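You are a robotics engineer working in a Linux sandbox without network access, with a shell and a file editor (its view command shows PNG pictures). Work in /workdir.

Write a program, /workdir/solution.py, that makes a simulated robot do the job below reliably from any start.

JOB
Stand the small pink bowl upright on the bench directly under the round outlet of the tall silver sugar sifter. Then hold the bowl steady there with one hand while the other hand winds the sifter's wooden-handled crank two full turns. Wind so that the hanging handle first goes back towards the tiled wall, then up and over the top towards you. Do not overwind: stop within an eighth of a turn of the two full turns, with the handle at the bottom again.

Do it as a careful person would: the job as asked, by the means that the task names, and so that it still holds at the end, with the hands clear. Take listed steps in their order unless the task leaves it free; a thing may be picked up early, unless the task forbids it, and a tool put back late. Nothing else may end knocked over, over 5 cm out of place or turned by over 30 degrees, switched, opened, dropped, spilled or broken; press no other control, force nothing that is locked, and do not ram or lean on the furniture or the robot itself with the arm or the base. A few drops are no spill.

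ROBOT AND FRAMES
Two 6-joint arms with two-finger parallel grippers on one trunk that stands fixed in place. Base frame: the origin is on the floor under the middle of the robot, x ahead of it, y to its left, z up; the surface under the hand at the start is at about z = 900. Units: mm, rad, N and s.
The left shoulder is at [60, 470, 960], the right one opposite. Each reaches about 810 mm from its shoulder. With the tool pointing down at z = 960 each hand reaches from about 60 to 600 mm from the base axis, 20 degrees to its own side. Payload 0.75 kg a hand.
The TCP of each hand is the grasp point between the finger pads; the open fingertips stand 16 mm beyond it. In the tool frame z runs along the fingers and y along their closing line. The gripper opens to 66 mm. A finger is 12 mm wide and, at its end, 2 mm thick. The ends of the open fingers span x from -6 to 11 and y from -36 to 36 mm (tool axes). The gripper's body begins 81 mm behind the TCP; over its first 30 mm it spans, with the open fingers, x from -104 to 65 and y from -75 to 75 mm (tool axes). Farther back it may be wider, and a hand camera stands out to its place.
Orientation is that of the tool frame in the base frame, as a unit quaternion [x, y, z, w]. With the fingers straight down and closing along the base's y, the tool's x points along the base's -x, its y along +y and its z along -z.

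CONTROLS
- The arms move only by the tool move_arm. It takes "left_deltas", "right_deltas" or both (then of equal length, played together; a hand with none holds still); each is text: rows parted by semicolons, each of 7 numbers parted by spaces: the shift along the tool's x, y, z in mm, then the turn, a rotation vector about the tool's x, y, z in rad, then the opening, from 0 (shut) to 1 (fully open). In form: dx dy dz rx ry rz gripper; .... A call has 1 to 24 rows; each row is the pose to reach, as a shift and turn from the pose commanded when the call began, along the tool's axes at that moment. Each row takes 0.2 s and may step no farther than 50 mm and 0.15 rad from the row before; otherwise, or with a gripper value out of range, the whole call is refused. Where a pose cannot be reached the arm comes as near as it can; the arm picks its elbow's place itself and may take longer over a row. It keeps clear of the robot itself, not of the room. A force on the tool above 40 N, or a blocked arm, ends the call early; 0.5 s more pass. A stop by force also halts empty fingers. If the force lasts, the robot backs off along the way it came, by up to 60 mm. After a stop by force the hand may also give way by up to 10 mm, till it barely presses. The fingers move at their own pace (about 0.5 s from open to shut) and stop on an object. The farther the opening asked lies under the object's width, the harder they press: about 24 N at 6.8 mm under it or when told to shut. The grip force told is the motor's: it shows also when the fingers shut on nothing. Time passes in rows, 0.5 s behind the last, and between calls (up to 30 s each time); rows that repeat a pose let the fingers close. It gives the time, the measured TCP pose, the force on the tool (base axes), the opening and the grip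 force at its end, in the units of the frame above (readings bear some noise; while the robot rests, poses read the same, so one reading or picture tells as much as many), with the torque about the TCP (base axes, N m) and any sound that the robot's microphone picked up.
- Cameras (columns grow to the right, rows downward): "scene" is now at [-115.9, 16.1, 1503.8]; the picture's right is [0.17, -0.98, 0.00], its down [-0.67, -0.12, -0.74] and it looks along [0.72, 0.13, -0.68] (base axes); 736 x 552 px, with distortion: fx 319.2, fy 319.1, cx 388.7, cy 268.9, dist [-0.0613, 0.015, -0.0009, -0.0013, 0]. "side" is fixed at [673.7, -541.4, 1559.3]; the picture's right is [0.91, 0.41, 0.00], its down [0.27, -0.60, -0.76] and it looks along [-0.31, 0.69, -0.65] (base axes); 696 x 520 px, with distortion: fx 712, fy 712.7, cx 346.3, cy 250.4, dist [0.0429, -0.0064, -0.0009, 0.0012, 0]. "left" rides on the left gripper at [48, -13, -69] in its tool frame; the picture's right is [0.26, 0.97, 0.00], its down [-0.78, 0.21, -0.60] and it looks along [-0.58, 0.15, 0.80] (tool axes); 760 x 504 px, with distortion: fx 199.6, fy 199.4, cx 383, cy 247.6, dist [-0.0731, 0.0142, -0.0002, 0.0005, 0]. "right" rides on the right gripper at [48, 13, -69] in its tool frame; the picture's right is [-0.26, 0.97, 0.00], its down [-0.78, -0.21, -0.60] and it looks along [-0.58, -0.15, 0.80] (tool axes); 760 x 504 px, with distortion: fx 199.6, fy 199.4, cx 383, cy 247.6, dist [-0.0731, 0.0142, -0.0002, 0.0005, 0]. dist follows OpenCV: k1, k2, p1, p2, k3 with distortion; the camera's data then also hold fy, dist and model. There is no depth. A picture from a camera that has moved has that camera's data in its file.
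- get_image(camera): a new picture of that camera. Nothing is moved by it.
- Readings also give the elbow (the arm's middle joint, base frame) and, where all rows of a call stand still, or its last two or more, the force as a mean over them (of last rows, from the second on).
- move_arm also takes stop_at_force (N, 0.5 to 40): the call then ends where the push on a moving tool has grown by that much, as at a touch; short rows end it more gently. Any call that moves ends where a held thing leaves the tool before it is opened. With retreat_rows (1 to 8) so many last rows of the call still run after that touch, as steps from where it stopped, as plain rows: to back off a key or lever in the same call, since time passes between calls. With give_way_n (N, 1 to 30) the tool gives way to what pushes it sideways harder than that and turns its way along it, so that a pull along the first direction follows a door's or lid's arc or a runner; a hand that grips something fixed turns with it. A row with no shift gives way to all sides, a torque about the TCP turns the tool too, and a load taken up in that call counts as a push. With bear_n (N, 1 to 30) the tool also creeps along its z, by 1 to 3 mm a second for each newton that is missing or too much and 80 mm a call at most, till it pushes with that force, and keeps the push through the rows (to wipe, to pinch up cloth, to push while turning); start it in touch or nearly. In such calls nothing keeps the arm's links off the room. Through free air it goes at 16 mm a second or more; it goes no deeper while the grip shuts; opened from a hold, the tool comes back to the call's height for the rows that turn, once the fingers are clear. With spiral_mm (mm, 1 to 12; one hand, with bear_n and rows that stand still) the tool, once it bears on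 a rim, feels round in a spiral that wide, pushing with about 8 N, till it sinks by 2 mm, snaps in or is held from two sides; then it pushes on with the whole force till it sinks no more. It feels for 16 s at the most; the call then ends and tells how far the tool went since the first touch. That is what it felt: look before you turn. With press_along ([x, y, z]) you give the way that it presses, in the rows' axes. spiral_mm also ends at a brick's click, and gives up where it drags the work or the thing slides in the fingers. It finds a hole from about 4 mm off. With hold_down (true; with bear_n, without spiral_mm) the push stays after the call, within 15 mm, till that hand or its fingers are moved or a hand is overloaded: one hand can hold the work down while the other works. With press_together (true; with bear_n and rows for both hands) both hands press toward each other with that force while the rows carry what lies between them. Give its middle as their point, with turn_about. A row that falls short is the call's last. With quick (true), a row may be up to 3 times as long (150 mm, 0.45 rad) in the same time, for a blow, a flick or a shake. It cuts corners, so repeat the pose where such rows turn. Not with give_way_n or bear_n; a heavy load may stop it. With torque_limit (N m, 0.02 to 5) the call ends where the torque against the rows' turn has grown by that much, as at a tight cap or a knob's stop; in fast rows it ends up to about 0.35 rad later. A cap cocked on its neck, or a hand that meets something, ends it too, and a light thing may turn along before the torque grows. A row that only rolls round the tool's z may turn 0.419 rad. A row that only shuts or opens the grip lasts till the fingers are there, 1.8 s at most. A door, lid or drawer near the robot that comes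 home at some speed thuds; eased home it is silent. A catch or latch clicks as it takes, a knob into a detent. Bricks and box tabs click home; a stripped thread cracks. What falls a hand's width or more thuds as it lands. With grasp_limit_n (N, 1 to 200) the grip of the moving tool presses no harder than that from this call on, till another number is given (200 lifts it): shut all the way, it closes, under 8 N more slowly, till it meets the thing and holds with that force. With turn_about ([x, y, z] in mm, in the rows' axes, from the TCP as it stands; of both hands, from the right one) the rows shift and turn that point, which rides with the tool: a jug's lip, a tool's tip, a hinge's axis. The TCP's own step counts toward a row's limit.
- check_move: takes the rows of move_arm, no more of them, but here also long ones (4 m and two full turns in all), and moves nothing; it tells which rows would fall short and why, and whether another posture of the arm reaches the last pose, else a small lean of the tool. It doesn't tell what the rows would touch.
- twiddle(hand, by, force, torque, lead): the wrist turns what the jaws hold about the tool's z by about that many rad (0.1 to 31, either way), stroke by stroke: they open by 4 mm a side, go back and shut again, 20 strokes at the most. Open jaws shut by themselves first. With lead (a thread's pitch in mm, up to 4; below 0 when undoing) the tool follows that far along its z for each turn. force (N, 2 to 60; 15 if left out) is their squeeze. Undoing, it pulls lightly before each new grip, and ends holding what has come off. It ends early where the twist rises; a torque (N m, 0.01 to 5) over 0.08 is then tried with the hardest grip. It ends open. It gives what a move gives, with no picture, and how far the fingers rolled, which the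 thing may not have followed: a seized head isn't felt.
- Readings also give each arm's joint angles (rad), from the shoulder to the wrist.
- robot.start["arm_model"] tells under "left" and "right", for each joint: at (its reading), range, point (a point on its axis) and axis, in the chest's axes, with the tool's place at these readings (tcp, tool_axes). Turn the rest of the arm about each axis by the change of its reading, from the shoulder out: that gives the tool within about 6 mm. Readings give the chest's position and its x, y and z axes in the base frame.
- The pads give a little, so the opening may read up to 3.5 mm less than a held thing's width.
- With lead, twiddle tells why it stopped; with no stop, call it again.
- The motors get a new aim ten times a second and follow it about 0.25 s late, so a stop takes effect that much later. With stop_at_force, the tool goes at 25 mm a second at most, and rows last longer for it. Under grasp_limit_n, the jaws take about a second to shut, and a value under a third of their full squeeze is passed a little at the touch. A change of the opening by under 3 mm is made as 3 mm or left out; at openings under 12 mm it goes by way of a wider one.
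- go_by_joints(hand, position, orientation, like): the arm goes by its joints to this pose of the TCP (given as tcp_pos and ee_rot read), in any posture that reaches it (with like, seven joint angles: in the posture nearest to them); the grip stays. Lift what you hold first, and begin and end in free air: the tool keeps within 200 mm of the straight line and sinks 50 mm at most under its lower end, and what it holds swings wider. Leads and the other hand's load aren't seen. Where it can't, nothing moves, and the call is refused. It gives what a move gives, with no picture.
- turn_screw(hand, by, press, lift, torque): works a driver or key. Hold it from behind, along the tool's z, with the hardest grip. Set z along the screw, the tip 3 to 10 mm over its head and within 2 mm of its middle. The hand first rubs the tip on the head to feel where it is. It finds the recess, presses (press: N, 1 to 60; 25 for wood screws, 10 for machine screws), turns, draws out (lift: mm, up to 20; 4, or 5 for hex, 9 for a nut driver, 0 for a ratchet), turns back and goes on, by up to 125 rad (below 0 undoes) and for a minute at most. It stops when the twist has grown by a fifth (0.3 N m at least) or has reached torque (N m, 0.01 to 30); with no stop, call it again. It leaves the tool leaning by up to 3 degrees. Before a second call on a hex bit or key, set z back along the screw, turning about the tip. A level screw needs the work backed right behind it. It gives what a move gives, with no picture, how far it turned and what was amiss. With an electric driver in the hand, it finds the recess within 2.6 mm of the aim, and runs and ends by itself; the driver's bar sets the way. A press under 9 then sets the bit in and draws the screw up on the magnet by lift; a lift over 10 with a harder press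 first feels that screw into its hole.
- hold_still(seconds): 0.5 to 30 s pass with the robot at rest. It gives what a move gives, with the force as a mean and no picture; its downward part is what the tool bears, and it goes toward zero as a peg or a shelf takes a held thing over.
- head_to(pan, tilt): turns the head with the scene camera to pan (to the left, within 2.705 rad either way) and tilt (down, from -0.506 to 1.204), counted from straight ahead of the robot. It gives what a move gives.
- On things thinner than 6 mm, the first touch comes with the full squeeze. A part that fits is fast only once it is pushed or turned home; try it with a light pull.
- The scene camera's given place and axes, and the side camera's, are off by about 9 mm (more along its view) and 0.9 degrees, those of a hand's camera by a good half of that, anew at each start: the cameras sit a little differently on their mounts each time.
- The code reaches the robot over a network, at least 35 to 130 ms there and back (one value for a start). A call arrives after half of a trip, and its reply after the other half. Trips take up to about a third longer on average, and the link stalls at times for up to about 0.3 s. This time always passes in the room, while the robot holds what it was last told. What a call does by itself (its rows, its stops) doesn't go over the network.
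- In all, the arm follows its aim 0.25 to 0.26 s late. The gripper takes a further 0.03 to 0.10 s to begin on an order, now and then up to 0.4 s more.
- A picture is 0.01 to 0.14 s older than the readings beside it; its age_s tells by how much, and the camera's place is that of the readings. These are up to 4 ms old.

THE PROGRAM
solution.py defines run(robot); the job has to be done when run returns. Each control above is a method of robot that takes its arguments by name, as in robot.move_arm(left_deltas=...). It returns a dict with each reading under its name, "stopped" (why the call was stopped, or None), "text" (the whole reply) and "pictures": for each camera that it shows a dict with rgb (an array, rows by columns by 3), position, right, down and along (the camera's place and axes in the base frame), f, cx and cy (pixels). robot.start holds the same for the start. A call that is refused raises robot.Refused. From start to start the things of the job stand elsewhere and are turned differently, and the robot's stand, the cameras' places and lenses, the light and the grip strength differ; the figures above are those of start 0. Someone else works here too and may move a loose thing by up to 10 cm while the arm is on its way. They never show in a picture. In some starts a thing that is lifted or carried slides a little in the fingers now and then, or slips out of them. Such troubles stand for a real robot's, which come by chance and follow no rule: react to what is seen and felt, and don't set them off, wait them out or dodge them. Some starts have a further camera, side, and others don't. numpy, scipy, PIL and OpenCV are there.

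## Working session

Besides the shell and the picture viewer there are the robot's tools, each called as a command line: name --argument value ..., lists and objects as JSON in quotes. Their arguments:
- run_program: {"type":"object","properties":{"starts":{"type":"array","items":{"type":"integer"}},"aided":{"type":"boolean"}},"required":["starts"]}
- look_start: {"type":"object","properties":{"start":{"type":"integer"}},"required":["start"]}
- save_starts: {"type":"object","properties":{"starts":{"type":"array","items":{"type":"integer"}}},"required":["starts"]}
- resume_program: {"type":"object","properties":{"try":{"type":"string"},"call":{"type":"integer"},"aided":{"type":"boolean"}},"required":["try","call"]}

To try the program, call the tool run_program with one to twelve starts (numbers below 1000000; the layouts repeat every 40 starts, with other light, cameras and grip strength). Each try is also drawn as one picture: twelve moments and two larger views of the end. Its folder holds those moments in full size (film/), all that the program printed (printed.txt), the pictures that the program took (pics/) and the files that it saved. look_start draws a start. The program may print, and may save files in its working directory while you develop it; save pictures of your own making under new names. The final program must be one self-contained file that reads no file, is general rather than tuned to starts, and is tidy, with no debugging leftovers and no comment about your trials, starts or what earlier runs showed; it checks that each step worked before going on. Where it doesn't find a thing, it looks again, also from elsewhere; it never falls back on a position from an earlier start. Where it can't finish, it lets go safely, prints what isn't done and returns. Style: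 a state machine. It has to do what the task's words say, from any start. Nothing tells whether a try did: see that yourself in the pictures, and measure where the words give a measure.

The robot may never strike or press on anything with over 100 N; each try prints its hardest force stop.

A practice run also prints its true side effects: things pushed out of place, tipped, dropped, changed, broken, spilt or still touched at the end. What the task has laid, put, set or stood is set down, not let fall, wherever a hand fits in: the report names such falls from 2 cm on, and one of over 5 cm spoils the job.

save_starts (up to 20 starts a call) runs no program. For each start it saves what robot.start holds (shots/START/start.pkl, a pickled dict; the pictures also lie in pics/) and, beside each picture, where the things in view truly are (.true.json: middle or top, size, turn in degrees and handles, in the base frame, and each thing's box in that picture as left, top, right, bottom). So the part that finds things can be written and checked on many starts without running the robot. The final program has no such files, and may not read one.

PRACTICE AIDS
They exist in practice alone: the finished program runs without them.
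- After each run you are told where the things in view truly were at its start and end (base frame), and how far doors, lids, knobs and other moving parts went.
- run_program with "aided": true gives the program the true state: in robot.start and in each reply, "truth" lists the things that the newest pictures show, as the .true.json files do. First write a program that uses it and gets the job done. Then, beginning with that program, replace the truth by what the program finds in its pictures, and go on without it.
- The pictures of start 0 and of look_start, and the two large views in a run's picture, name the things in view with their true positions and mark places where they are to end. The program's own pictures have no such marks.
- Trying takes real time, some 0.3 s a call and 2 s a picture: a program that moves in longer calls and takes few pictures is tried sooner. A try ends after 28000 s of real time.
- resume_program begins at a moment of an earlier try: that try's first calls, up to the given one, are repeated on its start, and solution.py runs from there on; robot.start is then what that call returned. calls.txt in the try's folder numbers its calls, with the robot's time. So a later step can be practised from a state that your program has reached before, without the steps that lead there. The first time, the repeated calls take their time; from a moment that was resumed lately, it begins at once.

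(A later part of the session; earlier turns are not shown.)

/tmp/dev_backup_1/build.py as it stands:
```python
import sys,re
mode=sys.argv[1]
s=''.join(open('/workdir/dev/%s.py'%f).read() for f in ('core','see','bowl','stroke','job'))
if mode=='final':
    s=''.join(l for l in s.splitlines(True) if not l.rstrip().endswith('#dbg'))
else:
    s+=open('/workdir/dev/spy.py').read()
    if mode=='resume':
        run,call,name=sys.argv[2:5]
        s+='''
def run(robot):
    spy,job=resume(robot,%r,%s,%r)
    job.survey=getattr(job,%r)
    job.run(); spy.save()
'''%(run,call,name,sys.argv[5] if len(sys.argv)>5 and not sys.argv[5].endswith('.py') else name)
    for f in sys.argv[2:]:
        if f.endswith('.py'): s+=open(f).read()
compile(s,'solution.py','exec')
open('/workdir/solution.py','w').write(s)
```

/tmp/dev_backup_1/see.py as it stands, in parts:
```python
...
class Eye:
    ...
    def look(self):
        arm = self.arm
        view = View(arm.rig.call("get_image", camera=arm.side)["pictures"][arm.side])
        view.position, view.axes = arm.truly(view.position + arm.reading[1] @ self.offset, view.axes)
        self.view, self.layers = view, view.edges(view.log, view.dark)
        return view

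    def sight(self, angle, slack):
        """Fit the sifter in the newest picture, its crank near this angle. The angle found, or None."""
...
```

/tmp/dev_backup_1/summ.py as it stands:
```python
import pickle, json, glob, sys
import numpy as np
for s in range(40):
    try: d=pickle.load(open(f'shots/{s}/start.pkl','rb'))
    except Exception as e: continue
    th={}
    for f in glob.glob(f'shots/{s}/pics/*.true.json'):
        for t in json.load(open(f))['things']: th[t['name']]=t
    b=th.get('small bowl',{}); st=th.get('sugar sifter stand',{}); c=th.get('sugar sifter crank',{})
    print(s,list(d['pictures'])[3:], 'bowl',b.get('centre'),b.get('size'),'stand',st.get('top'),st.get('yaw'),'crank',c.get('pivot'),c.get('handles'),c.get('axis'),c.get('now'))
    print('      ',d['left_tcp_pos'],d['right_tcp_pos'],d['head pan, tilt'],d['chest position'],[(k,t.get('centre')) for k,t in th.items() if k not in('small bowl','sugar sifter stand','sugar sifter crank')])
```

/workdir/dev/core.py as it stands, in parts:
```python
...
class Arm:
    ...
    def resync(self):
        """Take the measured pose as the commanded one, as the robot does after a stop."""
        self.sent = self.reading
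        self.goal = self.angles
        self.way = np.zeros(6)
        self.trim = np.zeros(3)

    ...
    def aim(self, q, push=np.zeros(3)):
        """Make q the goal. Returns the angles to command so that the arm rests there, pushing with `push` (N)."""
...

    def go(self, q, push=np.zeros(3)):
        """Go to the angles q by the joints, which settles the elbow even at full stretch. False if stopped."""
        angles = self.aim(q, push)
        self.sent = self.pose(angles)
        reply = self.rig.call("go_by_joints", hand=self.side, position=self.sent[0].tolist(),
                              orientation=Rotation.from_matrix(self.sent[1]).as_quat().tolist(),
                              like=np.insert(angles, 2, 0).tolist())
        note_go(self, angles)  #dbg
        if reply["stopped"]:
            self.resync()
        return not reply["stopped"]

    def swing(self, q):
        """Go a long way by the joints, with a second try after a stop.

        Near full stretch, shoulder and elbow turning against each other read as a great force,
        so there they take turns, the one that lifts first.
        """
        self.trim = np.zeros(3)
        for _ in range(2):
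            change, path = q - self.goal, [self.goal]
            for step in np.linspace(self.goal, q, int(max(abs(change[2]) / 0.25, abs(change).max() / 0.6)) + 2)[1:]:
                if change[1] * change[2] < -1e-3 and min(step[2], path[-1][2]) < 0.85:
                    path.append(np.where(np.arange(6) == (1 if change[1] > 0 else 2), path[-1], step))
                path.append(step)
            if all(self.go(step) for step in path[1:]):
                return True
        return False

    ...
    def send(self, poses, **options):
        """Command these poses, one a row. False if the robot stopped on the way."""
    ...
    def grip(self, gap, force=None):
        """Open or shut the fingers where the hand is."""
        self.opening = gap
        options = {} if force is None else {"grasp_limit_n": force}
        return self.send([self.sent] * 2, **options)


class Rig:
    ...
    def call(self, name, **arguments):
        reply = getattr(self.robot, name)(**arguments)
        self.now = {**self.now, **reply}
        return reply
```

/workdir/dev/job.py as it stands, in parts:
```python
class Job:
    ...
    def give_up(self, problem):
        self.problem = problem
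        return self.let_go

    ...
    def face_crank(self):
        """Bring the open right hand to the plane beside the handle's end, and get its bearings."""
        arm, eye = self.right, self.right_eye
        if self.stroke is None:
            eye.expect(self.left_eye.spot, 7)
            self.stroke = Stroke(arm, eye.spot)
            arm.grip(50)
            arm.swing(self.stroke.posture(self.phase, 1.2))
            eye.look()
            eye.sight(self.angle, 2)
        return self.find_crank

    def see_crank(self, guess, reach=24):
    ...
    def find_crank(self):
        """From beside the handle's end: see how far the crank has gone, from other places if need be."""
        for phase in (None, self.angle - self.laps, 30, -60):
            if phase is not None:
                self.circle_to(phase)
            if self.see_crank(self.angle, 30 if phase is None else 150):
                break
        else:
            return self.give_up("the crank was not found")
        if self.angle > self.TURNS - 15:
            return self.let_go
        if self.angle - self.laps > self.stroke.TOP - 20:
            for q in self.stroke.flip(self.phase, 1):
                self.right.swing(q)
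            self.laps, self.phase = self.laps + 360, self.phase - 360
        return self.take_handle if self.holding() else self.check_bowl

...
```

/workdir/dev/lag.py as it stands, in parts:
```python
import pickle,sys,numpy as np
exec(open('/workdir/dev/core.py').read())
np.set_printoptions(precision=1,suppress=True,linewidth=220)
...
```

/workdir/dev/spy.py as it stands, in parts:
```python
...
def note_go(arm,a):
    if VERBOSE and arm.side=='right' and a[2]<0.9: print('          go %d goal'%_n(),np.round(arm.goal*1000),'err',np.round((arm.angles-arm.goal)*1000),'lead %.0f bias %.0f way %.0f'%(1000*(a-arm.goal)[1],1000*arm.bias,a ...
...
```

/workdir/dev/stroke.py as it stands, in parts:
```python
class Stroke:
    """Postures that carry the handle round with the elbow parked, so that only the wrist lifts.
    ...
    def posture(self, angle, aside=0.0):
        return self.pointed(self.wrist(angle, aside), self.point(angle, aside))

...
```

```bash
cd /workdir; cp -r dev /tmp/dev_backup_2; python - <<'E'
import re
p='dev/core.py'; s=open(p).read()
old=s[s.index("    def go(self"):s.index("    def swing(self")]
new='''    def go(self, q, push=np.zeros(3)):
        """Go to the angles q by the joints, which settles the elbow even at full stretch. False if stopped."""
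        angles = self.aim(q, push)
        pose = self.pose(angles)
        try:
            reply = self.rig.call("go_by_joints", hand=self.side, position=pose[0].tolist(),
                                  orientation=Rotation.from_matrix(pose[1]).as_quat().tolist(),
                                  like=np.insert(angles, 2, 0).tolist())
        except self.rig.robot.Refused as refusal:
            print("   REFUSED go", refusal)  #dbg
            return self.send([pose])
        self.sent = pose
        note_go(self, angles)  #dbg
        if reply["stopped"]:
            self.resync()
        return not reply["stopped"]

'''
s=s.replace(old,new); open(p,'w').write(s)
p='dev/job.py'; s=open(p).read()
s=s.replace('''            self.stroke = Stroke(arm, eye.spot)
            arm.grip(50)
            arm.swing(self.stroke.posture(self.phase, 1.2))
            eye.look()
            eye.sight(self.angle, 2)
        return self.find_crank
''','''            self.stroke = Stroke(arm, eye.spot)
            arm.grip(50)
            arm.swing(self.stroke.posture(self.phase, 1.2))
            eye.look()
            eye.sight(self.angle, 2)
        return self.find_crank
''')
s=s.replace('''        if self.angle > self.TURNS - 15:
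            return self.let_go
''','''        if self.angle > self.TURNS - 15:
            return self.let_go
        print("overlap %.1f" % self.stroke.overlap)  #dbg
        if self.angle < 15 and self.stroke.overlap < -11:
            return self.give_up("the far side of the crank's circle is out of reach")
''')
open(p,'w').write(s)
E
python dev/build.py dev; python dev/summ.py | head -80 | cut -c1-260
```

```text
0 ['side'] bowl [428.0, -53.0, 928.0] [84.0, 84.0, 56.0] stand [590.0, 20.0, 900.0] -180.0 crank [590.0, -33.0, 1100.0] [[590.0, -78.0, 1015.0]] [0.0, -1.0, 0.0] 0.0
       [280.8, 75.0, 1119.1] [265.7, -117.2, 1119.0] [0.175, 0.745] [0.0, 0.0, 960.0] [('egg wash bowl', [390.0, -200.0, 920.0]), ('plum pastry', [369.0, 210.0, 915.0]), ('chilled pie in its tin', [512.0, -200.0, 915.0]), ('poppy seed mill crank', [590.0, 345.
1 ['side'] bowl [436.0, 62.0, 928.0] [84.0, 84.0, 56.0] stand [590.0, 20.0, 900.0] -180.0 crank [590.0, -33.0, 1100.0] [[590.0, -78.0, 1015.0]] [0.0, -1.0, 0.0] 0.0
       [277.5, 85.8, 1119.3] [263.7, -120.3, 1119.7] [-0.066, 0.698] [0.3, 0.0, 960.2] [('egg wash bowl', [390.0, -200.0, 920.0]), ('plum pastry', [369.0, 210.0, 915.0]), ('chilled pie in its tin', [512.0, -200.0, 915.0]), ('poppy seed mill crank', [590.0, 345
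2 ['side'] bowl [320.0, 41.0, 928.0] [84.0, 84.0, 56.0] stand [590.0, 120.0, 900.0] 180.0 crank [590.0, 67.0, 1100.0] [[590.0, 22.0, 1015.0]] [0.0, -1.0, 0.0] 0.0
       [295.6, 196.0, 1120.7] [281.8, -67.4, 1118.8] [0.216, 0.824] [0.1, -0.1, 960.1] [('egg wash bowl', [390.0, -100.0, 920.0]), ('plum pastry', [369.0, 310.0, 915.0]), ('chilled pie in its tin', [512.0, -100.0, 915.0]), ('poppy seed mill crank', [590.0, 445
3 ['side'] bowl [605.0, 58.0, 928.0] [84.0, 84.0, 56.0] stand [690.0, 70.0, 900.0] -180.0 crank [690.0, 17.0, 1100.0] [[690.0, -28.0, 1015.0]] [0.0, -1.0, 0.0] 0.0
       [268.2, 110.5, 1120.3] [278.3, -81.9, 1119.5] [0.232, 0.454] [0.0, 0.1, 959.9] [('egg wash bowl', [490.0, -150.0, 920.0]), ('plum pastry', [469.0, 260.0, 915.0]), ('chilled pie in its tin', [612.0, -150.0, 915.0])]
4 ['side'] bowl [412.0, 85.0, 928.0] [84.0, 84.0, 56.0] stand [590.0, 120.0, 900.0] 180.0 crank [590.0, 67.0, 1100.0] [[590.0, 22.0, 1015.0]] [0.0, -1.0, 0.0] 0.0
       [301.0, 187.6, 1120.2] [279.9, -77.9, 1119.5] [0.143, 0.805] [0.1, 0.1, 959.9] [('egg wash bowl', [390.0, -100.0, 920.0]), ('plum pastry', [369.0, 310.0, 915.0]), ('chilled pie in its tin', [512.0, -100.0, 915.0]), ('poppy seed mill crank', [590.0, 445.
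5 ['side'] bowl [491.0, 74.0, 928.0] [84.0, 84.0, 56.0] stand [590.0, 20.0, 900.0] 180.0 crank [590.0, -33.0, 1100.0] [[590.0, -78.0, 1015.0]] [0.0, -1.0, 0.0] 0.0
       [261.9, 125.2, 1119.8] [265.4, -118.4, 1119.5] [0.105, 0.784] [0.1, -0.0, 960.0] [('plum pastry', [369.0, 210.0, 915.0]), ('egg wash bowl', [390.0, -200.0, 920.0]), ('chilled pie in its tin', [512.0, -200.0, 915.0]), ('poppy seed mill crank', [590.0, 34
6 ['side'] bowl [329.0, -61.0, 928.0] [84.0, 84.0, 56.0] stand [590.0, 20.0, 900.0] -180.0 crank [590.0, -33.0, 1100.0] [[590.0, -78.0, 1015.0]] [0.0, -1.0, 0.0] 0.0
       [278.1, 83.4, 1119.4] [264.4, -118.4, 1119.8] [0.204, 0.894] [0.1, -0.0, 960.0] [('egg wash bowl', [390.0, -200.0, 920.0]), ('plum pastry', [369.0, 210.0, 915.0]), ('chilled pie in its tin', [512.0, -200.0, 915.0]), ('poppy seed mill crank', [590.0, 345
7 ['side'] bowl [337.0, -56.0, 928.0] [84.0, 84.0, 56.0] stand [590.0, 20.0, 900.0] -180.0 crank [590.0, -33.0, 1100.0] [[590.0, -78.0, 1015.0]] [0.0, -1.0, 0.0] 0.0
       [281.4, 71.8, 1118.2] [295.4, -195.5, 1120.4] [0.251, 0.649] [-0.0, 0.0, 960.2] [('egg wash bowl', [390.0, -200.0, 920.0]), ('plum pastry', [369.0, 210.0, 915.0]), ('chilled pie in its tin', [512.0, -200.0, 915.0]), ('poppy seed mill crank', [590.0, 345
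8 ['side'] bowl [380.0, 189.0, 928.0] [84.0, 84.0, 56.0] stand [640.0, 120.0, 900.0] 180.0 crank [640.0, 67.0, 1100.0] [[640.0, 22.0, 1015.0]] [0.0, -1.0, 0.0] 0.0
       [314.0, 163.8, 1120.4] [276.4, -88.3, 1119.4] [0.021, 0.637] [-0.1, 0.1, 960.1] [('egg wash bowl', [440.0, -100.0, 920.0]), ('plum pastry', [419.0, 310.0, 915.0]), ('chilled pie in its tin', [562.0, -100.0, 915.0]), ('poppy seed mill crank', [640.0, 445
9 ['side'] bowl [312.0, 144.0, 928.0] [84.0, 84.0, 56.0] stand [590.0, 70.0, 900.0] 180.0 crank [590.0, 17.0, 1100.0] [[590.0, -28.0, 1015.0]] [0.0, -1.0, 0.0] 0.0
       [269.6, 108.4, 1146.5] [265.4, -117.0, 1120.1] [0.192, 0.609] [-0.1, -0.1, 959.9] [('egg wash bowl', [390.0, -150.0, 920.0]), ('plum pastry', [369.0, 260.0, 915.0]), ('chilled pie in its tin', [512.0, -150.0, 915.0]), ('poppy seed mill crank', [590.0, 3
10 ['side'] bowl [391.0, -53.0, 928.0] [84.0, 84.0, 56.0] stand [640.0, 20.0, 900.0] 180.0 crank [640.0, -33.0, 1100.0] [[640.0, -78.0, 1015.0]] [0.0, -1.0, 0.0] 0.0
       [274.3, 97.1, 1118.7] [261.5, -125.0, 1153.3] [0.168, 0.759] [-0.0, 0.1, 960.1] [('plum pastry', [419.0, 210.0, 915.0]), ('egg wash bowl', [440.0, -200.0, 920.0]), ('chilled pie in its tin', [562.0, -200.0, 915.0]), ('poppy seed mill crank', [640.0, 345
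11 ['side'] bowl [404.0, 3.0, 928.0] [84.0, 84.0, 56.0] stand [640.0, 70.0, 900.0] -180.0 crank [640.0, 17.0, 1100.0] [[640.0, -28.0, 1015.0]] [0.0, -1.0, 0.0] 0.0
       [276.7, 89.5, 1119.9] [261.6, -125.0, 1120.2] [0.18, 0.681] [-0.0, 0.2, 959.8] [('egg wash bowl', [440.0, -150.0, 920.0]), ('plum pastry', [419.0, 260.0, 915.0]), ('chilled pie in its tin', [562.0, -150.0, 915.0])]
12 ['side'] bowl [500.0, 113.0, 928.0] [84.0, 84.0, 56.0] stand [690.0, 120.0, 900.0] 180.0 crank [690.0, 67.0, 1100.0] [[690.0, 22.0, 1015.0]] [0.0, -1.0, 0.0] 0.0
       [301.3, 186.8, 1143.0] [283.7, -63.1, 1118.7] [0.005, 0.553] [0.1, -0.1, 960.1] [('egg wash bowl', [490.0, -100.0, 920.0]), ('plum pastry', [469.0, 310.0, 915.0]), ('chilled pie in its tin', [612.0, -100.0, 915.0])]
13 ['side'] bowl [479.0, 102.0, 928.0] [84.0, 84.0, 56.0] stand [640.0, 120.0, 900.0] -180.0 crank [640.0, 67.0, 1100.0] [[640.0, 22.0, 1015.0]] [0.0, -1.0, 0.0] 0.0
       [299.3, 189.8, 1119.7] [280.7, -74.2, 1118.6] [-0.216, 0.702] [-0.1, 0.1, 960.0] [('egg wash bowl', [440.0, -100.0, 920.0]), ('plum pastry', [419.0, 310.0, 915.0]), ('chilled pie in its tin', [562.0, -100.0, 915.0]), ('poppy seed mill crank', [640.0, 44
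14 ['side'] bowl [383.0, -18.0, 928.0] [84.0, 84.0, 56.0] stand [590.0, 20.0, 900.0] 180.0 crank [590.0, -33.0, 1100.0] [[590.0, -78.0, 1015.0]] [0.0, -1.0, 0.0] 0.0
       [281.5, 72.6, 1118.8] [312.7, -166.1, 1120.9] [-0.248, 0.702] [-0.1, -0.0, 959.9] [('egg wash bowl', [390.0, -200.0, 920.0]), ('plum pastry', [369.0, 210.0, 915.0]), ('chilled pie in its tin', [512.0, -200.0, 915.0]), ('poppy seed mill crank', [590.0, 3
15 ['side'] bowl [490.0, 146.0, 928.0] [84.0, 84.0, 56.0] stand [590.0, 20.0, 900.0] 180.0 crank [590.0, -33.0, 1100.0] [[590.0, -78.0, 1015.0]] [0.0, -1.0, 0.0] 0.0
       [262.9, 123.5, 1150.9] [273.9, -94.8, 1118.9] [-0.037, 0.73] [0.1, -0.1, 960.0] [('egg wash bowl', [390.0, -200.0, 920.0]), ('plum pastry', [369.0, 210.0, 915.0]), ('chilled pie in its tin', [512.0, -200.0, 915.0]), ('poppy seed mill crank', [590.0, 345
16 ['side'] bowl [351.0, 135.0, 928.0] [84.0, 84.0, 56.0] stand [590.0, 120.0, 900.0] 180.0 crank [590.0, 67.0, 1100.0] [[590.0, 22.0, 1015.0]] [0.0, -1.0, 0.0] 0.0
       [297.2, 193.6, 1140.9] [274.5, -93.7, 1119.6] [-0.045, 0.63] [-0.0, -0.2, 959.8] [('egg wash bowl', [390.0, -100.0, 920.0]), ('plum pastry', [369.0, 310.0, 915.0]), ('chilled pie in its tin', [512.0, -100.0, 915.0]), ('poppy seed mill crank', [590.0, 44
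17 ['side'] bowl [439.0, 63.0, 928.0] [84.0, 84.0, 56.0] stand [640.0, 70.0, 900.0] -180.0 crank [640.0, 17.0, 1100.0] [[640.0, -28.0, 1015.0]] [0.0, -1.0, 0.0] 0.0
       [313.7, 166.4, 1120.0] [262.0, -124.5, 1119.7] [-0.12, 0.745] [-0.0, -0.1, 960.2] [('plum pastry', [419.0, 260.0, 915.0]), ('egg wash bowl', [440.0, -150.0, 920.0]), ('chilled pie in its tin', [562.0, -150.0, 915.0]), ('poppy seed mill crank', [640.0, 3
18 ['side'] bowl [417.0, 18.0, 928.0] [84.0, 84.0, 56.0] stand [640.0, 70.0, 900.0] 180.0 crank [640.0, 17.0, 1100.0] [[640.0, -28.0, 1015.0]] [0.0, -1.0, 0.0] 0.0
       [265.7, 116.4, 1119.2] [266.4, -114.9, 1119.2] [0.298, 0.714] [0.1, 0.1, 960.0] [('egg wash bowl', [440.0, -150.0, 920.0]), ('plum pastry', [419.0, 260.0, 915.0]), ('chilled pie in its tin', [562.0, -150.0, 915.0])]
19 ['side'] bowl [337.0, 113.0, 928.0] [84.0, 84.0, 56.0] stand [640.0, 70.0, 900.0] 180.0 crank [640.0, 17.0, 1100.0] [[640.0, -28.0, 1015.0]] [0.0, -1.0, 0.0] 0.0
       [301.3, 187.1, 1120.4] [278.6, -80.9, 1119.5] [0.101, 0.604] [0.1, 0.2, 960.0] [('plum pastry', [419.0, 260.0, 915.0]), ('egg wash bowl', [440.0, -150.0, 920.0]), ('chilled pie in its tin', [562.0, -150.0, 915.0]), ('poppy seed mill crank', [640.0, 395.
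20 ['side'] bowl [602.0, 29.0, 928.0] [84.0, 84.0, 56.0] stand [690.0, 70.0, 900.0] 180.0 crank [690.0, 17.0, 1100.0] [[690.0, -28.0, 1015.0]] [0.0, -1.0, 0.0] 0.0
       [256.6, 136.7, 1149.6] [271.0, -104.7, 1119.7] [-0.195, 0.778] [-0.0, 0.1, 960.1] [('egg wash bowl', [490.0, -150.0, 920.0]), ('plum pastry', [469.0, 260.0, 915.0]), ('chilled pie in its tin', [612.0, -150.0, 915.0])]
21 ['side'] bowl [385.0, 102.0, 928.0] [84.0, 84.0, 56.0] stand [590.0, 70.0, 900.0] 180.0 crank [590.0, 17.0, 1100.0] [[590.0, -28.0, 1015.0]] [0.0, -1.0, 0.0] 0.0
       [302.7, 184.5, 1120.5] [268.5, -110.8, 1119.8] [0.143, 0.773] [-0.1, -0.0, 960.2] [('plum pastry', [369.0, 260.0, 915.0]), ('egg wash bowl', [390.0, -150.0, 920.0]), ('chilled pie in its tin', [512.0, -150.0, 915.0]), ('poppy seed mill crank', [590.0, 3
22 ['side'] bowl [390.0, 88.0, 928.0] [84.0, 84.0, 56.0] stand [640.0, 70.0, 900.0] 180.0 crank [640.0, 17.0, 1100.0] [[640.0, -28.0, 1015.0]] [0.0, -1.0, 0.0] 0.0
       [313.3, 166.8, 1119.6] [272.9, -99.6, 1120.3] [0.192, 0.742] [-0.1, -0.0, 959.9] [('plum pastry', [419.0, 260.0, 915.0]), ('egg wash bowl', [440.0, -150.0, 920.0]), ('chilled pie in its tin', [562.0, -150.0, 915.0]), ('poppy seed mill crank', [640.0, 39
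23 ['side'] bowl [552.0, 70.0, 928.0] [84.0, 84.0, 56.0] stand [690.0, 70.0, 900.0] 180.0 crank [690.0, 17.0, 1100.0] [[690.0, -28.0, 1015.0]] [0.0, -1.0, 0.0] 0.0
       [309.5, 173.0, 1119.4] [274.6, -94.4, 1118.7] [0.271, 0.653] [0.0, -0.1, 959.9] [('plum pastry', [469.0, 260.0, 915.0]), ('egg wash bowl', [490.0, -150.0, 920.0]), ('chilled pie in its tin', [612.0, -150.0, 915.0])]
24 ['side'] bowl [465.0, 100.0, 928.0] [84.0, 84.0, 56.0] stand [690.0, 120.0, 900.0] -180.0 crank [690.0, 67.0, 1100.0] [[690.0, 22.0, 1015.0]] [0.0, -1.0, 0.0] 0.0
       [258.7, 132.2, 1119.7] [273.4, -97.3, 1119.8] [0.346, 0.637] [-0.1, -0.0, 959.9] [('egg wash bowl', [490.0, -100.0, 920.0]), ('plum pastry', [469.0, 310.0, 915.0]), ('chilled pie in its tin', [612.0, -100.0, 915.0])]
25 ['side'] bowl [433.0, 66.0, 928.0] [84.0, 84.0, 56.0] stand [590.0, 20.0, 900.0] -180.0 crank [590.0, -33.0, 1100.0] [[590.0, -78.0, 1015.0]] [0.0, -1.0, 0.0] 0.0
       [277.3, 83.7, 1119.4] [261.4, -126.1, 1120.0] [-0.223, 0.754] [0.1, 0.1, 960.0] [('egg wash bowl', [390.0, -200.0, 920.0]), ('plum pastry', [369.0, 210.0, 915.0]), ('chilled pie in its tin', [512.0, -200.0, 915.0]), ('poppy seed mill crank', [590.0, 345
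26 ['side'] bowl [545.0, 70.0, 928.0] [84.0, 84.0, 56.0] stand [640.0, 120.0, 900.0] 180.0 crank [640.0, 67.0, 1100.0] [[640.0, 22.0, 1015.0]] [0.0, -1.0, 0.0] 0.0
       [314.0, 165.6, 1120.4] [283.0, -64.4, 1118.3] [0.222, 0.686] [-0.1, -0.0, 960.0] [('egg wash bowl', [440.0, -100.0, 920.0]), ('plum pastry', [419.0, 310.0, 915.0]), ('chilled pie in its tin', [562.0, -100.0, 915.0]), ('poppy seed mill crank', [640.0, 44
27 ['side'] bowl [432.0, 100.0, 928.0] [84.0, 84.0, 56.0] stand [640.0, 120.0, 900.0] -180.0 crank [640.0, 67.0, 1100.0] [[640.0, 22.0, 1015.0]] [0.0, -1.0, 0.0] 0.0
       [305.6, 179.9, 1120.0] [273.6, -96.1, 1119.5] [0.258, 0.742] [-0.1, -0.1, 959.9] [('egg wash bowl', [440.0, -100.0, 920.0]), ('plum pastry', [419.0, 310.0, 915.0]), ('chilled pie in its tin', [562.0, -100.0, 915.0]), ('poppy seed mill crank', [640.0, 44
28 ['side'] bowl [387.0, 56.0, 928.0] [84.0, 84.0, 56.0] stand [590.0, 70.0, 900.0] 180.0 crank [590.0, 17.0, 1100.0] [[590.0, -28.0, 1015.0]] [0.0, -1.0, 0.0] 0.0
       [267.2, 111.7, 1119.8] [259.5, -129.6, 1119.1] [0.22, 0.785] [0.0, -0.1, 960.0] [('egg wash bowl', [390.0, -150.0, 920.0]), ('plum pastry', [369.0, 260.0, 915.0]), ('chilled pie in its tin', [512.0, -150.0, 915.0]), ('poppy seed mill crank', [590.0, 395
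29 ['side'] bowl [295.0, 86.0, 928.0] [84.0, 84.0, 56.0] stand [590.0, 20.0, 900.0] 180.0 crank [590.0, -33.0, 1100.0] [[590.0, -78.0, 1015.0]] [0.0, -1.0, 0.0] 0.0
       [278.4, 83.2, 1118.9] [273.2, -98.6, 1119.7] [-0.044, 0.873] [-0.0, -0.0, 960.0] [('egg wash bowl', [390.0, -200.0, 920.0]), ('plum pastry', [369.0, 210.0, 915.0]), ('chilled pie in its tin', [512.0, -200.0, 915.0]), ('poppy seed mill crank', [590.0, 34
30 ['side'] bowl [502.0, 109.0, 928.0] [84.0, 84.0, 56.0] stand [640.0, 70.0, 900.0] -180.0 crank [640.0, 17.0, 1100.0] [[640.0, -28.0, 1015.0]] [0.0, -1.0, 0.0] 0.0
       [312.1, 168.0, 1120.4] [267.3, -112.9, 1119.8] [-0.169, 0.773] [0.0, 0.1, 960.1] [('plum pastry', [419.0, 260.0, 915.0]), ('egg wash bowl', [440.0, -150.0, 920.0]), ('chilled pie in its tin', [562.0, -150.0, 915.0]), ('poppy seed mill crank', [640.0, 39
31 ['side'] bowl [551.0, -87.0, 928.0] [84.0, 84.0, 56.0] stand [640.0, -130.0, 900.0] 180.0 crank [640.0, -183.0, 1100.0] [[640.0, -228.0, 1015.0]] [0.0, -1.0, 0.0] 0.0
       [396.9, 469.3, 1116.9] [291.3, -202.5, 1120.2] [-0.187, 0.813] [-0.1, -0.0, 959.8] [('poppy seed tin lid', [440.0, 420.0, 1010.0]), ('poppy seed tin', [440.0, 420.0, 950.0]), ('jam filler lever', [608.0, 547.0, 1108.0]), ('egg wash bowl', [440.0, -350.0
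32 ['side'] bowl [525.0, 46.0, 928.0] [84.0, 84.0, 56.0] stand [640.0, 120.0, 900.0] 180.0 crank [640.0, 67.0, 1100.0] [[640.0, 22.0, 1015.0]] [0.0, -1.0, 0.0] 0.0
       [303.2, 183.4, 1120.5] [282.5, -66.5, 1119.5] [0.199, 0.663] [0.0, 0.2, 960.0] [('egg wash bowl', [440.0, -100.0, 920.0]), ('plum pastry', [419.0, 310.0, 915.0]), ('chilled pie in its tin', [562.0, -100.0, 915.0]), ('poppy seed mill crank', [640.0, 445.
33 ['side'] bowl [580.0, 74.0, 928.0] [84.0, 84.0, 56.0] stand [690.0, 70.0, 900.0] 180.0 crank [690.0, 17.0, 1100.0] [[690.0, -28.0, 1015.0]] [0.0, -1.0, 0.0] 0.0
       [250.7, 659.2, 1114.2] [279.9, -77.5, 1119.4] [0.12, 0.538] [-0.0, -0.1, 960.1] [('poppy seed tin lid', [490.0, 620.0, 1010.0]), ('poppy seed tin', [490.0, 620.0, 950.0]), ('egg wash bowl', [490.0, -150.0, 920.0]), ('bread roll', [460.0, 900.0, 917.0]),
34 ['side'] bowl [411.0, -20.0, 928.0] [84.0, 84.0, 56.0] stand [640.0, 20.0, 900.0] -180.0 crank [640.0, -33.0, 1100.0] [[640.0, -78.0, 1015.0]] [0.0, -1.0, 0.0] 0.0
       [270.9, 105.9, 1149.4] [260.4, -127.1, 1120.1] [0.176, 0.667] [0.1, 0.0, 959.9] [('egg wash bowl', [440.0, -200.0, 920.0]), ('plum pastry', [419.0, 210.0, 915.0]), ('chilled pie in its tin', [562.0, -200.0, 915.0])]
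35 ['side'] bowl [341.0, 69.0, 928.0] [84.0, 84.0, 56.0] stand [640.0, 70.0, 900.0] 180.0 crank [640.0, 17.0, 1100.0] [[640.0, -28.0, 1015.0]] [0.0, -1.0, 0.0] 0.0
       [268.7, 110.3, 1120.3] [265.3, -119.3, 1142.8] [0.12, 0.778] [-0.0, -0.1, 960.1] [('plum pastry', [419.0, 260.0, 915.0]), ('egg wash bowl', [440.0, -150.0, 920.0]), ('chilled pie in its tin', [562.0, -150.0, 915.0])]
36 ['side'] bowl [398.0, 13.0, 928.0] [84.0, 84.0, 56.0] stand [640.0, 20.0, 900.0] 180.0 crank [640.0, -33.0, 1100.0] [[640.0, -78.0, 1015.0]] [0.0, -1.0, 0.0] 0.0
       [268.2, 111.9, 1119.8] [258.3, -132.7, 1119.7] [0.298, 0.623] [0.1, -0.0, 960.1] [('plum pastry', [419.0, 210.0, 915.0]), ('egg wash bowl', [440.0, -200.0, 920.0]), ('chilled pie in its tin', [562.0, -200.0, 915.0])]
37 ['side'] bowl [385.0, 156.0, 928.0] [84.0, 84.0, 56.0] stand [690.0, 120.0, 900.0] 180.0 crank [690.0, 67.0, 1100.0] [[690.0, 22.0, 1015.0]] [0.0, -1.0, 0.0] 0.0
       [287.4, 208.3, 1120.7] [285.8, -50.8, 1119.6] [0.391, 0.812] [-0.0, 0.2, 959.8] [('egg wash bowl', [490.0, -100.0, 920.0]), ('plum pastry', [469.0, 310.0, 915.0]), ('chilled pie in its tin', [612.0, -100.0, 915.0])]
38 ['side'] bowl [412.0, 75.0, 928.0] [84.0, 84.0, 56.0] stand [640.0, 70.0, 900.0] 180.0 crank [640.0, 17.0, 1100.0] [[640.0, -28.0, 1015.0]] [0.0, -1.0, 0.0] 0.0
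       [308.4, 175.5, 1120.2] [279.8, -78.3, 1119.4] [-0.267, 0.73] [0.0, -0.1, 959.9] [('plum pastry', [419.0, 260.0, 915.0]), ('egg wash bowl', [440.0, -150.0, 920.0]), ('chilled pie in its tin', [562.0, -150.0, 915.0]), ('poppy seed mill crank', [640.0, 395
39 ['side'] bowl [422.0, 44.0, 928.0] [84.0, 84.0, 56.0] stand [590.0, 120.0, 900.0] -180.0 crank [590.0, 67.0, 1100.0] [[590.0, 22.0, 1015.0]] [0.0, -1.0, 0.0] 0.0
       [295.9, 195.7, 1120.8] [282.8, -66.1, 1119.2] [0.014, 0.682] [0.1, -0.0, 959.9] [('egg wash bowl', [390.0, -100.0, 920.0]), ('plum pastry', [369.0, 310.0, 915.0]), ('chilled pie in its tin', [512.0, -100.0, 915.0]), ('poppy seed mill crank', [590.0, 445
```

View /workdir/runs/023_start0/film.png

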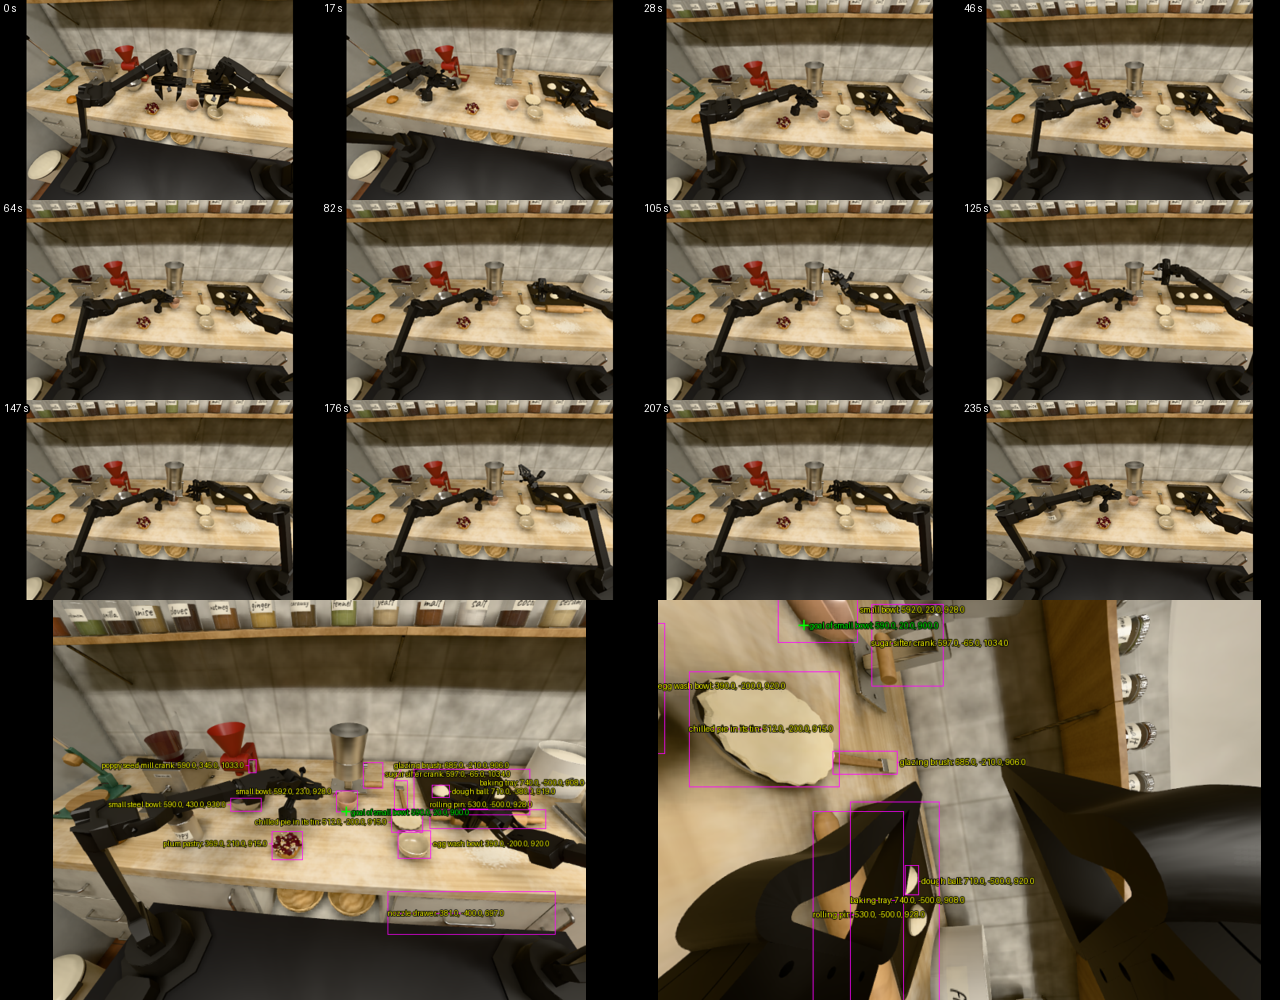

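run_program --starts '[1,6,7,15,21,4,39,34,19,30,13,26]' --aided true

```text
start 1: the program ran to its end; ended at 208 s after 196 calls; force stops 0; side effects: none; picture: runs/024_start1/film.png
truly, at the start (base frame, mm): small bowl middle [436.0, 62.0, 928.0], turned -128.0 degrees; sugar sifter stand top [590.0, 20.0, 900.0], turned -180.0 degrees; sugar sifter crank middle [590.0, -65.0, 1033.0], turned to 0.0 degrees (shut 0.0, open 360.0); egg wash bowl middle [390.0, -200.0, 920.0], turned 180.0 degrees; plum pastry middle [369.0, 210.0, 915.0]; chilled pie in its tin middle [512.0, -200.0, 915.0], turned 180.0 degrees; poppy seed mill crank middle [590.0, 345.0, 1033.0], turned to 0.0 degrees (shut 0.0, open 360.0)
truly, at the end (base frame, mm): small bowl middle [591.0, 23.0, 928.0], turned -120.0 degrees; sugar sifter stand top [590.0, 20.0, 900.0], turned -180.0 degrees; sugar sifter crank middle [593.0, -65.0, 1033.0], turned to 722.6 degrees (shut 0.0, open 360.0); plum pastry middle [369.0, 210.0, 915.0]; egg wash bowl middle [390.0, -200.0, 920.0], turned 180.0 degrees; chilled pie in its tin middle [512.0, -200.0, 915.0], turned 180.0 degrees; poppy seed mill crank middle [590.0, 345.0, 1033.0], turned to 0.0 degrees (shut 0.0, open 360.0); rolling pin middle [530.0, -500.0, 928.0], turned -90.0 degrees; glazing brush middle [685.0, -210.0, 906.0], turned -90.0 degrees; dough ball middle [710.0, -380.0, 919.0]; small steel bowl middle [590.0, 430.0, 930.0], turned 180.0 degrees; dough ball middle [710.0, -500.0, 920.0]; baking tray middle [740.0, -500.0, 908.0], turned -90.0 degrees; nozzle drawer middle [381.0, -400.0, 697.0], slid to 0.0 (shut 0.0, open 370.0)
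truly, parts that move: sugar sifter crank turns from 0 (shut) to 360 (open) degrees: 0 at the start, -0.1 to 722.6 on the way, 722.6 at the end; poppy seed mill crank turns from 0 (shut) to 360 (open) degrees: 0 at the start, 0 to 0 on the way, 0 at the end; nozzle drawer slides from 0 (shut) to 370 (open) mm: 0 at the start, 0 to 0 on the way, 0 at the end
e 159 lag 1 open 31 gap 31.8 | handle y -106 side -4.3 depth 0.2 | f [-1. -3.  2.] q [  50.   72.  114.  -40. -103.  129.]
  145 r z [ 1. -0. -1.] [-0.4  0.3 -0.3] clear 0.52 n 267 spot [-2. -0. -2.] angle 551 score 0.34 (true 550.9)
       phase 192 lag 1 open 31 gap 31.5 | handle y -103 side -3.9 depth -2.3 | f [-5. -6.  4.] q [  52.   78.  114.  -40. -138.  103.]
== leave_handle  call 145 t=153
== find_crank  call 149 t=157
  150 r z [1. 1. 6.] [-0.8  0.8 -0.2] clear 0.71 n 166 spot [-2. -0. -2.] angle 550 score 0.46 (true 551.1)
overlap 92.8
== take_handle  call 156 t=165
  158 r z [ 3.  2. -1.] [ 0.4 -0.4  0.4] clear 0.47 n 656 spot [-2.  0. -2.] angle 552 score 0.41 (true 551.1)
  164 r z [-1.  1. -1.] [ 0.1 -0.5 -0.1] clear 0.50 n 451 spot [-1.  0. -1.] angle 578 score 0.44 (true 578.0)
       phase -139 lag 3 open 31 gap 30.3 | handle y -96 side 3.2 depth -4.0 | f [13.  8.  5.] q [ 61.  31. 113.  37.  70. 162.]
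  167 r z [0. 0. 4.] [-0.   0.7  0. ] clear 0.38 n 676 spot [-1.  0. -1.] angle 614 score 0.34 (true 611.8)
       phase -110 lag -4 open 31 gap 30.3 | handle y -99 side 0.3 depth 0.8 | f [-3. -4.  1.] q [ 62.  34. 113.  40.  90. 176.]
  171 r z [-0.  0.  0.] [-0.3  0.2 -0.3] clear 0.36 n 630 spot [-2.  0. -0.] angle 644 score 0.37 (true 643.2)
       phase -81 lag -5 open 0 gap 23.7 | handle y -96 side -0.6 depth -6.2 | f [-7. -5. -0.] q [ 61.  39. 113.  41.  96. 184.]
  174 r z [ 1. -0. -1.] [-0.2 -0.3 -0.1] clear 0.44 n 516 spot [-2.  0.  0.] angle 667 score 0.42 (true 667.7)
       phase -52 lag 0 open 0 gap 23.1 | handle y -100 side -0.9 depth -0.3 | f [-11.  -3.   1.] q [ 60.  45. 113.  41.  93. 182.]
  177 r z [ 0. -0. -1.] [ 0.2 -0.2 -0.2] clear 0.46 n 489 spot [-2.  0.  0.] angle 696 score 0.38 (true 695.7)
       phase -23 lag 1 open 0 gap 23.1 | handle y -102 side -0.3 depth 3.6 | f [-3.  2.  2.] q [ 58.  52. 113.  39.  79. 174.]
  180 r z [ 1. -1. -1.] [0.4 0.1 0.2] clear 0.51 n 397 spot [-2.  0. -0.] angle 722 score 0.42 (true 722.4)
       phase 6 lag 4 open 0 gap 22.8 | handle y -103 side -0.9 depth 4.9 | f [-19. -10.  -0.] q [ 58.  57. 114.  27.  57. 169.]
== leave_handle  call 180 t=189
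== find_crank  call 184 t=194
  185 r z [ 1.  1. -1.] [ 0.3 -0.4  0.3] clear 0.53 n 359 spot [-2.  0. -0.] angle 722 score 0.48 (true 722.6)
== let_go  call 185 t=194
  195 l z [ 1.  1. -0.] [-0.3  0.1 -0.3] clear 0.58 n 436 spot [ -9. -13.  -7.]
  195 bowl [585.  11. 920.] tilt 5 clear 0.65 pink 0.85 | tilt 0 err [ -6. -12.  -8.] | gap 29.4

start 6: the program ran to its end; ended at 238 s after 216 calls; force stops 0; side effects: none; picture: runs/024_start6/film.png
truly, at the start (base frame, mm): small bowl middle [329.0, -61.0, 928.0], turned 45.0 degrees; sugar sifter stand top [590.0, 20.0, 900.0], turned -180.0 degrees; sugar sifter crank middle [590.0, -65.0, 1033.0], turned to 0.0 degrees (shut 0.0, open 360.0); egg wash bowl middle [390.0, -200.0, 920.0], turned 180.0 degrees; plum pastry middle [369.0, 210.0, 915.0]; chilled pie in its tin middle [512.0, -200.0, 915.0], turned 180.0 degrees; poppy seed mill crank middle [590.0, 345.0, 1033.0], turned to 0.0 degrees (shut 0.0, open 360.0)
truly, at the end (base frame, mm): small bowl middle [588.0, 24.0, 928.0], turned 88.0 degrees; sugar sifter stand top [590.0, 20.0, 900.0], turned -180.0 degrees; sugar sifter crank middle [595.0, -65.0, 1033.0], turned to 724.1 degrees (shut 0.0, open 360.0); plum pastry middle [369.0, 210.0, 915.0]; egg wash bowl middle [390.0, -200.0, 920.0], turned 180.0 degrees; chilled pie in its tin middle [512.0, -200.0, 915.0], turned 180.0 degrees; poppy seed mill crank middle [590.0, 345.0, 1033.0], turned to 0.0 degrees (shut 0.0, open 360.0); rolling pin middle [530.0, -500.0, 928.0], turned -90.0 degrees; glazing brush middle [685.0, -210.0, 906.0], turned -90.0 degrees; dough ball middle [710.0, -380.0, 919.0]; small steel bowl middle [590.0, 430.0, 930.0], turned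 180.0 degrees; dough ball middle [710.0, -500.0, 920.0]; nozzle drawer middle [381.0, -400.0, 697.0], slid to 0.0 (shut 0.0, open 370.0); baking tray middle [740.0, -500.0, 908.0], turned -90.0 degrees
truly, parts that move: sugar sifter crank turns from 0 (shut) to 360 (open) degrees: 0 at the start, 0 to 724.1 on the way, 724.1 at the end; poppy seed mill crank turns from 0 (shut) to 360 (open) degrees: 0 at the start, 0 to 0 on the way, 0 at the end; nozzle drawer slides from 0 (shut) to 370 (open) mm: 0 at the start, 0 to 0 on the way, 0 at the end
gap 31.7 | handle y -100 side -4.7 depth -5.6 | f [-12.  -8.   3.] q [  50.   79.  113.  -33. -138.  112.]
== leave_handle  call 157 t=171
== find_crank  call 161 t=176
  162 r z [0. 1. 6.] [-0.8  0.6 -0. ] clear 0.64 n 192 spot [ 2. -1. -1.] angle 548 score 0.50 (true 548.7)
overlap 88.7
== take_handle  call 168 t=184
  170 r z [ 3. -1. -3.] [-0.2 -0.3  0.4] clear 0.52 n 660 spot [ 3. -0. -1.] angle 550 score 0.44 (true 548.7)
  176 r z [-0.  0. -1.] [-0.5 -0.2  0.4] clear 0.47 n 499 spot [ 4. -0. -0.] angle 577 score 0.38 (true 576.2)
       phase -141 lag 2 open 31 gap 31.3 | handle y -95 side 2.5 depth -4.4 | f [ 3.  2. -3.] q [ 59.  31. 112.  44.  71. 169.]
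  179 r z [-1.  0.  2.] [0.  0.8 0.2] clear 0.37 n 639 spot [ 4. -0. -0.] angle 610 score 0.32 (true 607.7)
       phase -112 lag -1 open 31 gap 31.3 | handle y -101 side 1.6 depth 4.5 | f [-1. -3.  4.] q [ 59.  34. 112.  46.  90. 184.]
  183 r z [0. 2. 1.] [-0.   0.6 -0.4] clear 0.39 n 598 spot [ 4. -1.  0.] angle 657 score 0.25 (true 635.9)
       phase -82 lag -2 open 0 gap 20.9 | handle y -103 side -0.3 depth 3.1 | f [-4. -3.  1.] q [ 58.  39. 113.  47.  98. 192.]
  187 r z [-1.  0. -3.] [-0.3 -0.5  0.2] clear 0.54 n 481 spot [ 4. -0.  1.] angle 661 score 0.45 (true 661.5)
       phase -53 lag 6 open 0 gap 19.1 | handle y -110 side -0.1 depth 15.6 | f [-16.  -6.   0.] q [ 57.  46. 113.  46.  95. 191.]
== reseat  call 187 t=205
  193 r z [ 0. -0. -3.] [-0.3 -0.6  0.2] clear 0.55 n 489 spot [ 4. -0.  0.] angle 682 score 0.42 (true 683.5)
       phase -39 lag -1 open 0 gap 23.8 | handle y -94 side -1.0 depth -8.4 | f [-14.  -4.   0.] q [ 56.  48. 112.  47.  89. 188.]
  196 r z [ 1. -0. -2.] [ 0.4 -0.1  0.1] clear 0.53 n 472 spot [ 4. -0.  0.] angle 705 score 0.42 (true 706.1)
       phase -17 lag -1 open 0 gap 23.0 | handle y -95 side -1.0 depth -6.5 | f [-6. -0.  2.] q [ 55.  54. 112.  46.  76. 179.]
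  200 r z [ 0. -0. -0.] [0.3 0.2 0.1] clear 0.53 n 426 spot [ 4. -1. -0.] angle 723 score 0.47 (true 724.1)
       phase 6 lag 3 open 31 gap 31.7 | handle y -105 side -6.0 depth 3.2 | f [-10.  -8.   0.] q [ 55.  58. 112.  36.  58. 174.]
== leave_handle  call 200 t=219
== find_crank  call 204 t=224
  205 r z [ 0. -0. -2.] [ 0.1 -0.2  0. ] clear 0.58 n 380 spot [ 4. -1. -0.] angle 723 score 0.51 (true 724.1)
== let_go  call 205 t=224
  215 l z [ 1.  1. -1.] [-0.4  0.1 -0.2] clear 0.62 n 419 spot [-7. -0. -1.]
  215 bowl [583.  24. 926.] tilt 4 clear 0.67 pink 0.80 | tilt 0 err [-5. -0. -2.] | gap 30.2

start 7: the program ran to its end; ended at 225 s after 197 calls; force stops 0; side effects: none; picture: runs/024_start7/film.png
truly, at the start (base frame, mm): small bowl middle [337.0, -56.0, 928.0], turned -20.0 degrees; sugar sifter stand top [590.0, 20.0, 900.0], turned -180.0 degrees; sugar sifter crank middle [590.0, -65.0, 1033.0], turned to 0.0 degrees (shut 0.0, open 360.0); egg wash bowl middle [390.0, -200.0, 920.0], turned 180.0 degrees; plum pastry middle [369.0, 210.0, 915.0]; chilled pie in its tin middle [512.0, -200.0, 915.0], turned 180.0 degrees; poppy seed mill crank middle [590.0, 345.0, 1033.0], turned to 0.0 degrees (shut 0.0, open 360.0); rolling pin middle [530.0, -500.0, 928.0], turned -90.0 degrees
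truly, at the end (base frame, mm): small bowl middle [588.0, 22.0, 928.0], turned 0.0 degrees; sugar sifter stand top [590.0, 20.0, 900.0], turned -180.0 degrees; sugar sifter crank middle [592.0, -65.0, 1033.0], turned to 721.5 degrees (shut 0.0, open 360.0); plum pastry middle [369.0, 210.0, 915.0]; egg wash bowl middle [390.0, -200.0, 920.0], turned 180.0 degrees; chilled pie in its tin middle [512.0, -200.0, 915.0], turned 180.0 degrees; poppy seed mill crank middle [590.0, 345.0, 1033.0], turned to 0.0 degrees (shut 0.0, open 360.0); rolling pin middle [530.0, -500.0, 928.0], turned -90.0 degrees; glazing brush middle [685.0, -210.0, 906.0], turned -90.0 degrees; dough ball middle [710.0, -380.0, 919.0]; small steel bowl middle [590.0, 430.0, 930.0], turned 180.0 degrees; dough ball middle [710.0, -500.0, 920.0]; baking tray middle [740.0, -500.0, 908.0], turned -90.0 degrees; nozzle drawer middle [381.0, -400.0, 697.0], slid to 0.0 (shut 0.0, open 370.0)
truly, parts that move: sugar sifter crank turns from 0 (shut) to 360 (open) degrees: 0 at the start, 0 to 721.5 on the way, 721.5 at the end; poppy seed mill crank turns from 0 (shut) to 360 (open) degrees: 0 at the start, 0 to 0 on the way, 0 at the end; nozzle drawer slides from 0 (shut) to 370 (open) mm: 0 at the start, 0 to 0 on the way, 0 at the end
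 (true 515.2)
       phase 159 lag 4 open 31 gap 32.0 | handle y -104 side -5.6 depth -2.1 | f [-11.  -9.   0.] q [  50.   73.  114.  -40. -105.  131.]
  145 r z [-0.  0.  0.] [-0.4 -0.3 -0.1] clear 0.52 n 265 spot [-1.  1.  2.] angle 550 score 0.38 (true 549.6)
       phase 192 lag 2 open 31 gap 32.0 | handle y -103 side -4.8 depth -2.0 | f [-2. -4.  4.] q [  53.   78.  114.  -40. -140.  104.]
== leave_handle  call 145 t=164
== find_crank  call 149 t=169
  150 r z [-1.  2.  6.] [-0.9  0.8 -0.3] clear 0.71 n 175 spot [-1.  1.  2.] angle 548 score 0.50 (true 549.7)
overlap 89.9
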